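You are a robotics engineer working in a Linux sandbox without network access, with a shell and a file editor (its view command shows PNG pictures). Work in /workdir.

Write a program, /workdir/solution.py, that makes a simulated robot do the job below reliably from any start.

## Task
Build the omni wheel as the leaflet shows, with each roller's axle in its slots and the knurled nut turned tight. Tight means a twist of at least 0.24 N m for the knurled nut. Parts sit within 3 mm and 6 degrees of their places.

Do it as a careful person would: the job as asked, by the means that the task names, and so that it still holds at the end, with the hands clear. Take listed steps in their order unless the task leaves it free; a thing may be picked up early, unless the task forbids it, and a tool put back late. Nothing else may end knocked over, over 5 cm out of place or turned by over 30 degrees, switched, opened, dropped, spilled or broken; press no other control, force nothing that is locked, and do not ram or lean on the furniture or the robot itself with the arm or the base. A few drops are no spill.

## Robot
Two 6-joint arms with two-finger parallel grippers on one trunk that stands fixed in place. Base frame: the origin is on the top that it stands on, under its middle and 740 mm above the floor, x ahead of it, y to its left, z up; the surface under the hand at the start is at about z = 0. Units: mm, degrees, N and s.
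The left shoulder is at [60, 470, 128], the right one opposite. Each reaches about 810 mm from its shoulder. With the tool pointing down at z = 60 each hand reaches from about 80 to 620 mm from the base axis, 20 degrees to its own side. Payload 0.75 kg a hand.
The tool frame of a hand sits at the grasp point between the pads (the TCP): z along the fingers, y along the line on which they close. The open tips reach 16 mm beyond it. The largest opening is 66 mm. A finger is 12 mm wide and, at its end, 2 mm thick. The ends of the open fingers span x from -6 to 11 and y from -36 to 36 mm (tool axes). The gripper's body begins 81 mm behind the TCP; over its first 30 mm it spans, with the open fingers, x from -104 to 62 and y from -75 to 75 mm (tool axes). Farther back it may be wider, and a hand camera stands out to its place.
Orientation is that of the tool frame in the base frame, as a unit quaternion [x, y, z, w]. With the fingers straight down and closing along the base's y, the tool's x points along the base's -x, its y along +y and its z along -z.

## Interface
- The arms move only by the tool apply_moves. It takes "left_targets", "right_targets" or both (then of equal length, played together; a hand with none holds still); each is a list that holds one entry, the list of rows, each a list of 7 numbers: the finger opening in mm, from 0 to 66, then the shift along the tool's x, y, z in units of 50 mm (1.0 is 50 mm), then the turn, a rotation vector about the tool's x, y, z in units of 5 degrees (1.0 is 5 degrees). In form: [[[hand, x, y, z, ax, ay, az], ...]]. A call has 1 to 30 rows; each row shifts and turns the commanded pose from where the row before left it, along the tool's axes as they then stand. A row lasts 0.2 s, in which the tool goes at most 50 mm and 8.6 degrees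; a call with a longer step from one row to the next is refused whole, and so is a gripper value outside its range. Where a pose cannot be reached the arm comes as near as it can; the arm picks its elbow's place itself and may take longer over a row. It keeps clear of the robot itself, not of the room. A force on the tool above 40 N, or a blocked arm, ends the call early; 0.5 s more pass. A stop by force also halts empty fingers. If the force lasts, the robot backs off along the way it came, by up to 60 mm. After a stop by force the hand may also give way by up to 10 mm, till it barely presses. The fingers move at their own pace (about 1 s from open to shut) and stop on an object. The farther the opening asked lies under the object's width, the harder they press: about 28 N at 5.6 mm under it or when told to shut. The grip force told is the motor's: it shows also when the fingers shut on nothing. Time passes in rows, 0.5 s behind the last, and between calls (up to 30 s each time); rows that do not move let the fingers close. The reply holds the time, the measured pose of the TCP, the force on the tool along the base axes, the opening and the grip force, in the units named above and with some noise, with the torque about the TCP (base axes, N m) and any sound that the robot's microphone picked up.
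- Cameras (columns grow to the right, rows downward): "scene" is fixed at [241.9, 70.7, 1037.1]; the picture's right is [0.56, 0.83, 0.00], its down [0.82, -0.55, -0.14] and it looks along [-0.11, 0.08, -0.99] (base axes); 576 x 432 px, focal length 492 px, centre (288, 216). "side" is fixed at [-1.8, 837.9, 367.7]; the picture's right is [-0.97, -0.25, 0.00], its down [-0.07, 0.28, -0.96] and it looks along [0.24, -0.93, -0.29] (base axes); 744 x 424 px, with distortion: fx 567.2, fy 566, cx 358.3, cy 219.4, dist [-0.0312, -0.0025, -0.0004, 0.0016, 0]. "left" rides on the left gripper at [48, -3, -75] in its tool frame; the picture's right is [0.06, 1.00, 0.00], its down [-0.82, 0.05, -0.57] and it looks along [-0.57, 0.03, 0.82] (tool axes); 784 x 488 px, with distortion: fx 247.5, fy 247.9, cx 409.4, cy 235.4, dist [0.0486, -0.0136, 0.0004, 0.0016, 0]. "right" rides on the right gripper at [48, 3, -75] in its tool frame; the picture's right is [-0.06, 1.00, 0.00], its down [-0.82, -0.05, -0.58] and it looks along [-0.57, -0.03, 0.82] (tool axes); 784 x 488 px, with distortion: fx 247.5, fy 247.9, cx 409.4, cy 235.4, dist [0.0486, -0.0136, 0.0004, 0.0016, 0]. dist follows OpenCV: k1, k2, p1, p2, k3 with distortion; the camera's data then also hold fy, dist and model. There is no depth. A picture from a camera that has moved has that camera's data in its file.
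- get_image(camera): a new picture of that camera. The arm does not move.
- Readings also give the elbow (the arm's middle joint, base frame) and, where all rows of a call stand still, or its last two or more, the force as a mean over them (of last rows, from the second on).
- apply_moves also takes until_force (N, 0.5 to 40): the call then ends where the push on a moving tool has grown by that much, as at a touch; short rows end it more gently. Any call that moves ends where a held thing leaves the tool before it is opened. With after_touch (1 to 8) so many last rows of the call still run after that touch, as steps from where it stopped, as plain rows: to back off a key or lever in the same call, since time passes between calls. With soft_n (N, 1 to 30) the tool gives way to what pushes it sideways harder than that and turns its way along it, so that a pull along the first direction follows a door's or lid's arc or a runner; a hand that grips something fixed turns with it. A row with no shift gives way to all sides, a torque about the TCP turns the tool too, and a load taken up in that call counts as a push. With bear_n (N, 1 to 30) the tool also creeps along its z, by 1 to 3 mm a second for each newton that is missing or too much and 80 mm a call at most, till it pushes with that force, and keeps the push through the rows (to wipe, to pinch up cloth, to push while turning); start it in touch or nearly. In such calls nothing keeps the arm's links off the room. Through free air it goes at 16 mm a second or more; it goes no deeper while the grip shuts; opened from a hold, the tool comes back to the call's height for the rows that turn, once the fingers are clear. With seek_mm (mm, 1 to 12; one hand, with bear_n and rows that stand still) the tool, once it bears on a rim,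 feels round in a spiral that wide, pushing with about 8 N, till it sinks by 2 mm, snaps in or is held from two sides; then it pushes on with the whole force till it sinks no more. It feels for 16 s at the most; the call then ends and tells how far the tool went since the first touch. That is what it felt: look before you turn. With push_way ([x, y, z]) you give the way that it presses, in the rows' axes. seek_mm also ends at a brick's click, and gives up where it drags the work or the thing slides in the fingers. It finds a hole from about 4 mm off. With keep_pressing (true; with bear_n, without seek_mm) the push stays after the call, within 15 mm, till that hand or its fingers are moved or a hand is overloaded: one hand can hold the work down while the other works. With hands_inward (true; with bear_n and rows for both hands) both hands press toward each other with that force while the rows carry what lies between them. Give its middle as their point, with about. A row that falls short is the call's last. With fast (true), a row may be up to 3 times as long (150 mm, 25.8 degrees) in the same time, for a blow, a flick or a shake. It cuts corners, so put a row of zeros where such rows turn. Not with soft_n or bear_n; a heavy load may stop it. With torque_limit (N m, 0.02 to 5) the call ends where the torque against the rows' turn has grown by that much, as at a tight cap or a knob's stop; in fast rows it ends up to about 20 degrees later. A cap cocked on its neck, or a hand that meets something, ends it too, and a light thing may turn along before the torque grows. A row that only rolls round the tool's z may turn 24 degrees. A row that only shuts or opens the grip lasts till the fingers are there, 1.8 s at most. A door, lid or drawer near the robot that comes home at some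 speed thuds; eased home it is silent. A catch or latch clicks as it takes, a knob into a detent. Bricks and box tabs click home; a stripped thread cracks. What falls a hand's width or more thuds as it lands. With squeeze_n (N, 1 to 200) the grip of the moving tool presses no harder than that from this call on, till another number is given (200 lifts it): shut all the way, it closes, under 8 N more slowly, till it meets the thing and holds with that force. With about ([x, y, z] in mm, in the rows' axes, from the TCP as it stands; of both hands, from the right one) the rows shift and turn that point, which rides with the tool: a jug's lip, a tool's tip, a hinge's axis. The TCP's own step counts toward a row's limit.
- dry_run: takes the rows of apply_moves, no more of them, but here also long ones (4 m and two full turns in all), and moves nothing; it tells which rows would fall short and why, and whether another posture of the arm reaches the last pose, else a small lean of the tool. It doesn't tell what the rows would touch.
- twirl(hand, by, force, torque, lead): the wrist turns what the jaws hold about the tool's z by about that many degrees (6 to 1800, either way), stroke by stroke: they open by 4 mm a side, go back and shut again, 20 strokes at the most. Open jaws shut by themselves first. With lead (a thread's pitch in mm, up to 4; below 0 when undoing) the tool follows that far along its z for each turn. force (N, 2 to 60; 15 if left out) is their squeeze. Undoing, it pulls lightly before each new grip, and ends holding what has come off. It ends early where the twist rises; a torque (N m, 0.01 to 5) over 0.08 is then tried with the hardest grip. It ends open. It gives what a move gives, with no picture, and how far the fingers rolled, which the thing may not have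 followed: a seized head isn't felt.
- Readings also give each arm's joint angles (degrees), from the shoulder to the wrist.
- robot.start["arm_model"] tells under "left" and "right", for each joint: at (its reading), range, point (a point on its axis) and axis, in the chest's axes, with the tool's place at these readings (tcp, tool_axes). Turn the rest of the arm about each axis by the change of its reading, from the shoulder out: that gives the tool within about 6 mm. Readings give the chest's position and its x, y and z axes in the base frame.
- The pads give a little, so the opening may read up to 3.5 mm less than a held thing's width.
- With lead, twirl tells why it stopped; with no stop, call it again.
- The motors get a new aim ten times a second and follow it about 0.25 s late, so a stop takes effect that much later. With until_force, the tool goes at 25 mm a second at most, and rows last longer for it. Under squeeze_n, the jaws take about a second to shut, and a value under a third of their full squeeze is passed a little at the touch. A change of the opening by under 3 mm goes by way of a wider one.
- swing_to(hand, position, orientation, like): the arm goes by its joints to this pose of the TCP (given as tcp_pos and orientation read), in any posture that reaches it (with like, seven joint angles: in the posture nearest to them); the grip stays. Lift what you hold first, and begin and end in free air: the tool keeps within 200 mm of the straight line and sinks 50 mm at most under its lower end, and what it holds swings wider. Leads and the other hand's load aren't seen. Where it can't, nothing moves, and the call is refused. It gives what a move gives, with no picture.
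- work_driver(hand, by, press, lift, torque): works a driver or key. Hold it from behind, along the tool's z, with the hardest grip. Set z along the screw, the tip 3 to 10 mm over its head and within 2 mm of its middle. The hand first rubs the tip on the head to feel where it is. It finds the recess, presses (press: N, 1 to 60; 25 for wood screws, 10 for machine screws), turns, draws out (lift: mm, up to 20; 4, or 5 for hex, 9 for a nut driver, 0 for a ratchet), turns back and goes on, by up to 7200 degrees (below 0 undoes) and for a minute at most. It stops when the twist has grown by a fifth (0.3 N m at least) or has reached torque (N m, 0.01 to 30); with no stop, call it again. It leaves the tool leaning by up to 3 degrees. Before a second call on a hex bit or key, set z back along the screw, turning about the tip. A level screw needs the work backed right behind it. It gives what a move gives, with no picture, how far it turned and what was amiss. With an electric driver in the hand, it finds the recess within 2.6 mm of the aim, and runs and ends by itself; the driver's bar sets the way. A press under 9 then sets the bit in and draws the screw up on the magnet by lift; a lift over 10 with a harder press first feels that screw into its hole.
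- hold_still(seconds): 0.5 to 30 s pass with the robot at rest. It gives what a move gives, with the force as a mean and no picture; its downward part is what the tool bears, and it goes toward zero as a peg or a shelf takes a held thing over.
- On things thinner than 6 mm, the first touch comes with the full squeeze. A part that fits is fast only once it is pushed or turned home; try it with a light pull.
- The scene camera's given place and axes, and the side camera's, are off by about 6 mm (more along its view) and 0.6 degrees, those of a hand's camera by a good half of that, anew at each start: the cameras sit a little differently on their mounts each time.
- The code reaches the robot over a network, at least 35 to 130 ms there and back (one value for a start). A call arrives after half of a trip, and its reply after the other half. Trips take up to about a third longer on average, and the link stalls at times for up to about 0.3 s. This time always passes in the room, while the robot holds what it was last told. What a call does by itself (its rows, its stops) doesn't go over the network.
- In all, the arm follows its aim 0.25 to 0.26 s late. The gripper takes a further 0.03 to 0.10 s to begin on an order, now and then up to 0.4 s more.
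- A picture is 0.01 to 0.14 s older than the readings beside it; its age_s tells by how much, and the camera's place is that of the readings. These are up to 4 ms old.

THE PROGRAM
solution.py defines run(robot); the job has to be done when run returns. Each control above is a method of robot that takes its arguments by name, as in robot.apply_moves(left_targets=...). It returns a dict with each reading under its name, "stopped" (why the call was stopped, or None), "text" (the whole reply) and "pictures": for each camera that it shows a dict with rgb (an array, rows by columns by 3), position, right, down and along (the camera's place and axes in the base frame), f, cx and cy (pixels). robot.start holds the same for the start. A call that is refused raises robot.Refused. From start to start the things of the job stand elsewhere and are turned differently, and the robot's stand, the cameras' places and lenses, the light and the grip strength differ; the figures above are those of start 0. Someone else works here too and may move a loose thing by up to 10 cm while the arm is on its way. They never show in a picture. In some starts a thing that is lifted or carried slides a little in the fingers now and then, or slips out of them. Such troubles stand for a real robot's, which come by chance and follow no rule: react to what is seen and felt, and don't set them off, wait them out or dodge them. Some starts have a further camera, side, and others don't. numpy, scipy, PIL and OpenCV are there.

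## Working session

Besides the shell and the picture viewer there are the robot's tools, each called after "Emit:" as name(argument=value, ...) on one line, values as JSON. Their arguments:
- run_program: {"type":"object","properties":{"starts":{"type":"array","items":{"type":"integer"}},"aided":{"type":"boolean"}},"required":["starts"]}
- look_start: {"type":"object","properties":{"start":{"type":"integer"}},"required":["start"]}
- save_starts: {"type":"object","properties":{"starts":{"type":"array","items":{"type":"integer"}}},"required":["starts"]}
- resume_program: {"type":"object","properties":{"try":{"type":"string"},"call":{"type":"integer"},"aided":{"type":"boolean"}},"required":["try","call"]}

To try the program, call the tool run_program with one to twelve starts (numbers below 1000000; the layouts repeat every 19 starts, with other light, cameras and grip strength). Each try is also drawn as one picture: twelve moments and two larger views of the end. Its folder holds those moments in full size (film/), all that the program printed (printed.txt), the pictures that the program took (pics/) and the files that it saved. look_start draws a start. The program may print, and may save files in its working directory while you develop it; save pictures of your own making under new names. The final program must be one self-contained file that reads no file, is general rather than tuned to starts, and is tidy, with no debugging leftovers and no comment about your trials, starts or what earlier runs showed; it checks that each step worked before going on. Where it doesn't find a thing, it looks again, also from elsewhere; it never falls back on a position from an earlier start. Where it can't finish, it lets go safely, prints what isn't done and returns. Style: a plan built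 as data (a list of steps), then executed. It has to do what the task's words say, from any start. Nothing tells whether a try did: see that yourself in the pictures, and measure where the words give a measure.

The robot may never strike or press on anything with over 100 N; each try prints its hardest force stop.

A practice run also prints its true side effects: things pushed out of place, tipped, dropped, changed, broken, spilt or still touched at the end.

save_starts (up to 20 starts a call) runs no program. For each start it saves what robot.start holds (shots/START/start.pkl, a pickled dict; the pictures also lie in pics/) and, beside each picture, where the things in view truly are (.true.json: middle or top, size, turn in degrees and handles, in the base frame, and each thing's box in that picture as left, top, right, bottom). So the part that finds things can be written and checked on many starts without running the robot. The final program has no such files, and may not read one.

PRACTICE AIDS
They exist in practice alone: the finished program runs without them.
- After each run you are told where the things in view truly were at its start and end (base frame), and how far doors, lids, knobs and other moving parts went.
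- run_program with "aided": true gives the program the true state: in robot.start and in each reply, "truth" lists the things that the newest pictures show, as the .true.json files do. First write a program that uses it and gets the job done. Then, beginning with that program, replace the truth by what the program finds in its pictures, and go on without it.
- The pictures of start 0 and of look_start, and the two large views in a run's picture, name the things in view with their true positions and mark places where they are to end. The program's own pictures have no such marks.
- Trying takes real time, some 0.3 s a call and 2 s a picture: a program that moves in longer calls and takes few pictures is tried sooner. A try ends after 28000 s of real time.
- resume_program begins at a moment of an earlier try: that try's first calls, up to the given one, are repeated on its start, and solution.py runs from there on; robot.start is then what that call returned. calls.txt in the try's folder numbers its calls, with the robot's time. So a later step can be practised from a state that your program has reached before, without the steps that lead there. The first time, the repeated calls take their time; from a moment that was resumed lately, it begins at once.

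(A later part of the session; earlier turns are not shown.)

View /workdir/runs/048_start468/film.png

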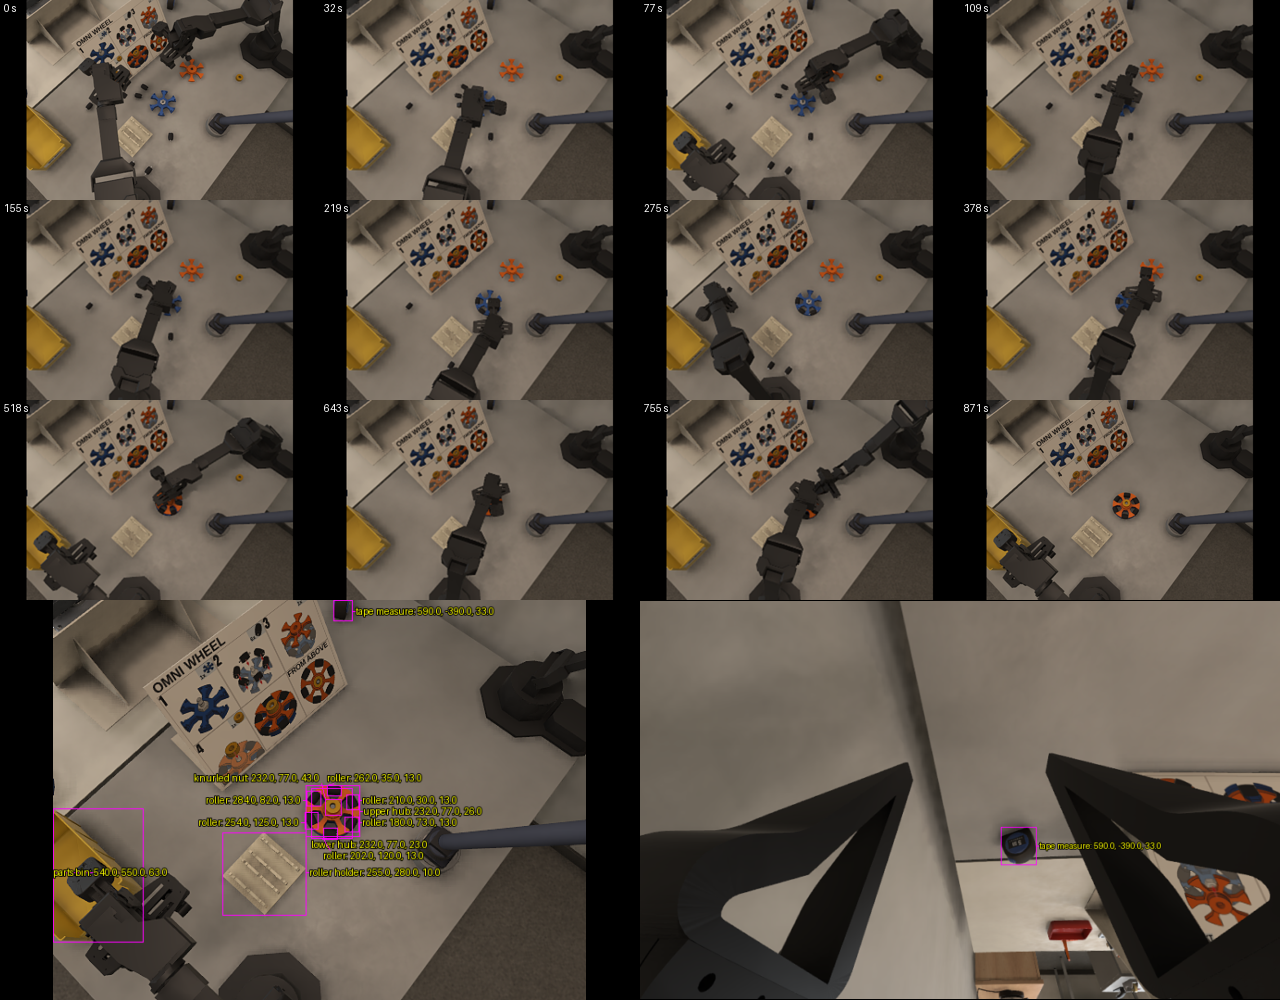

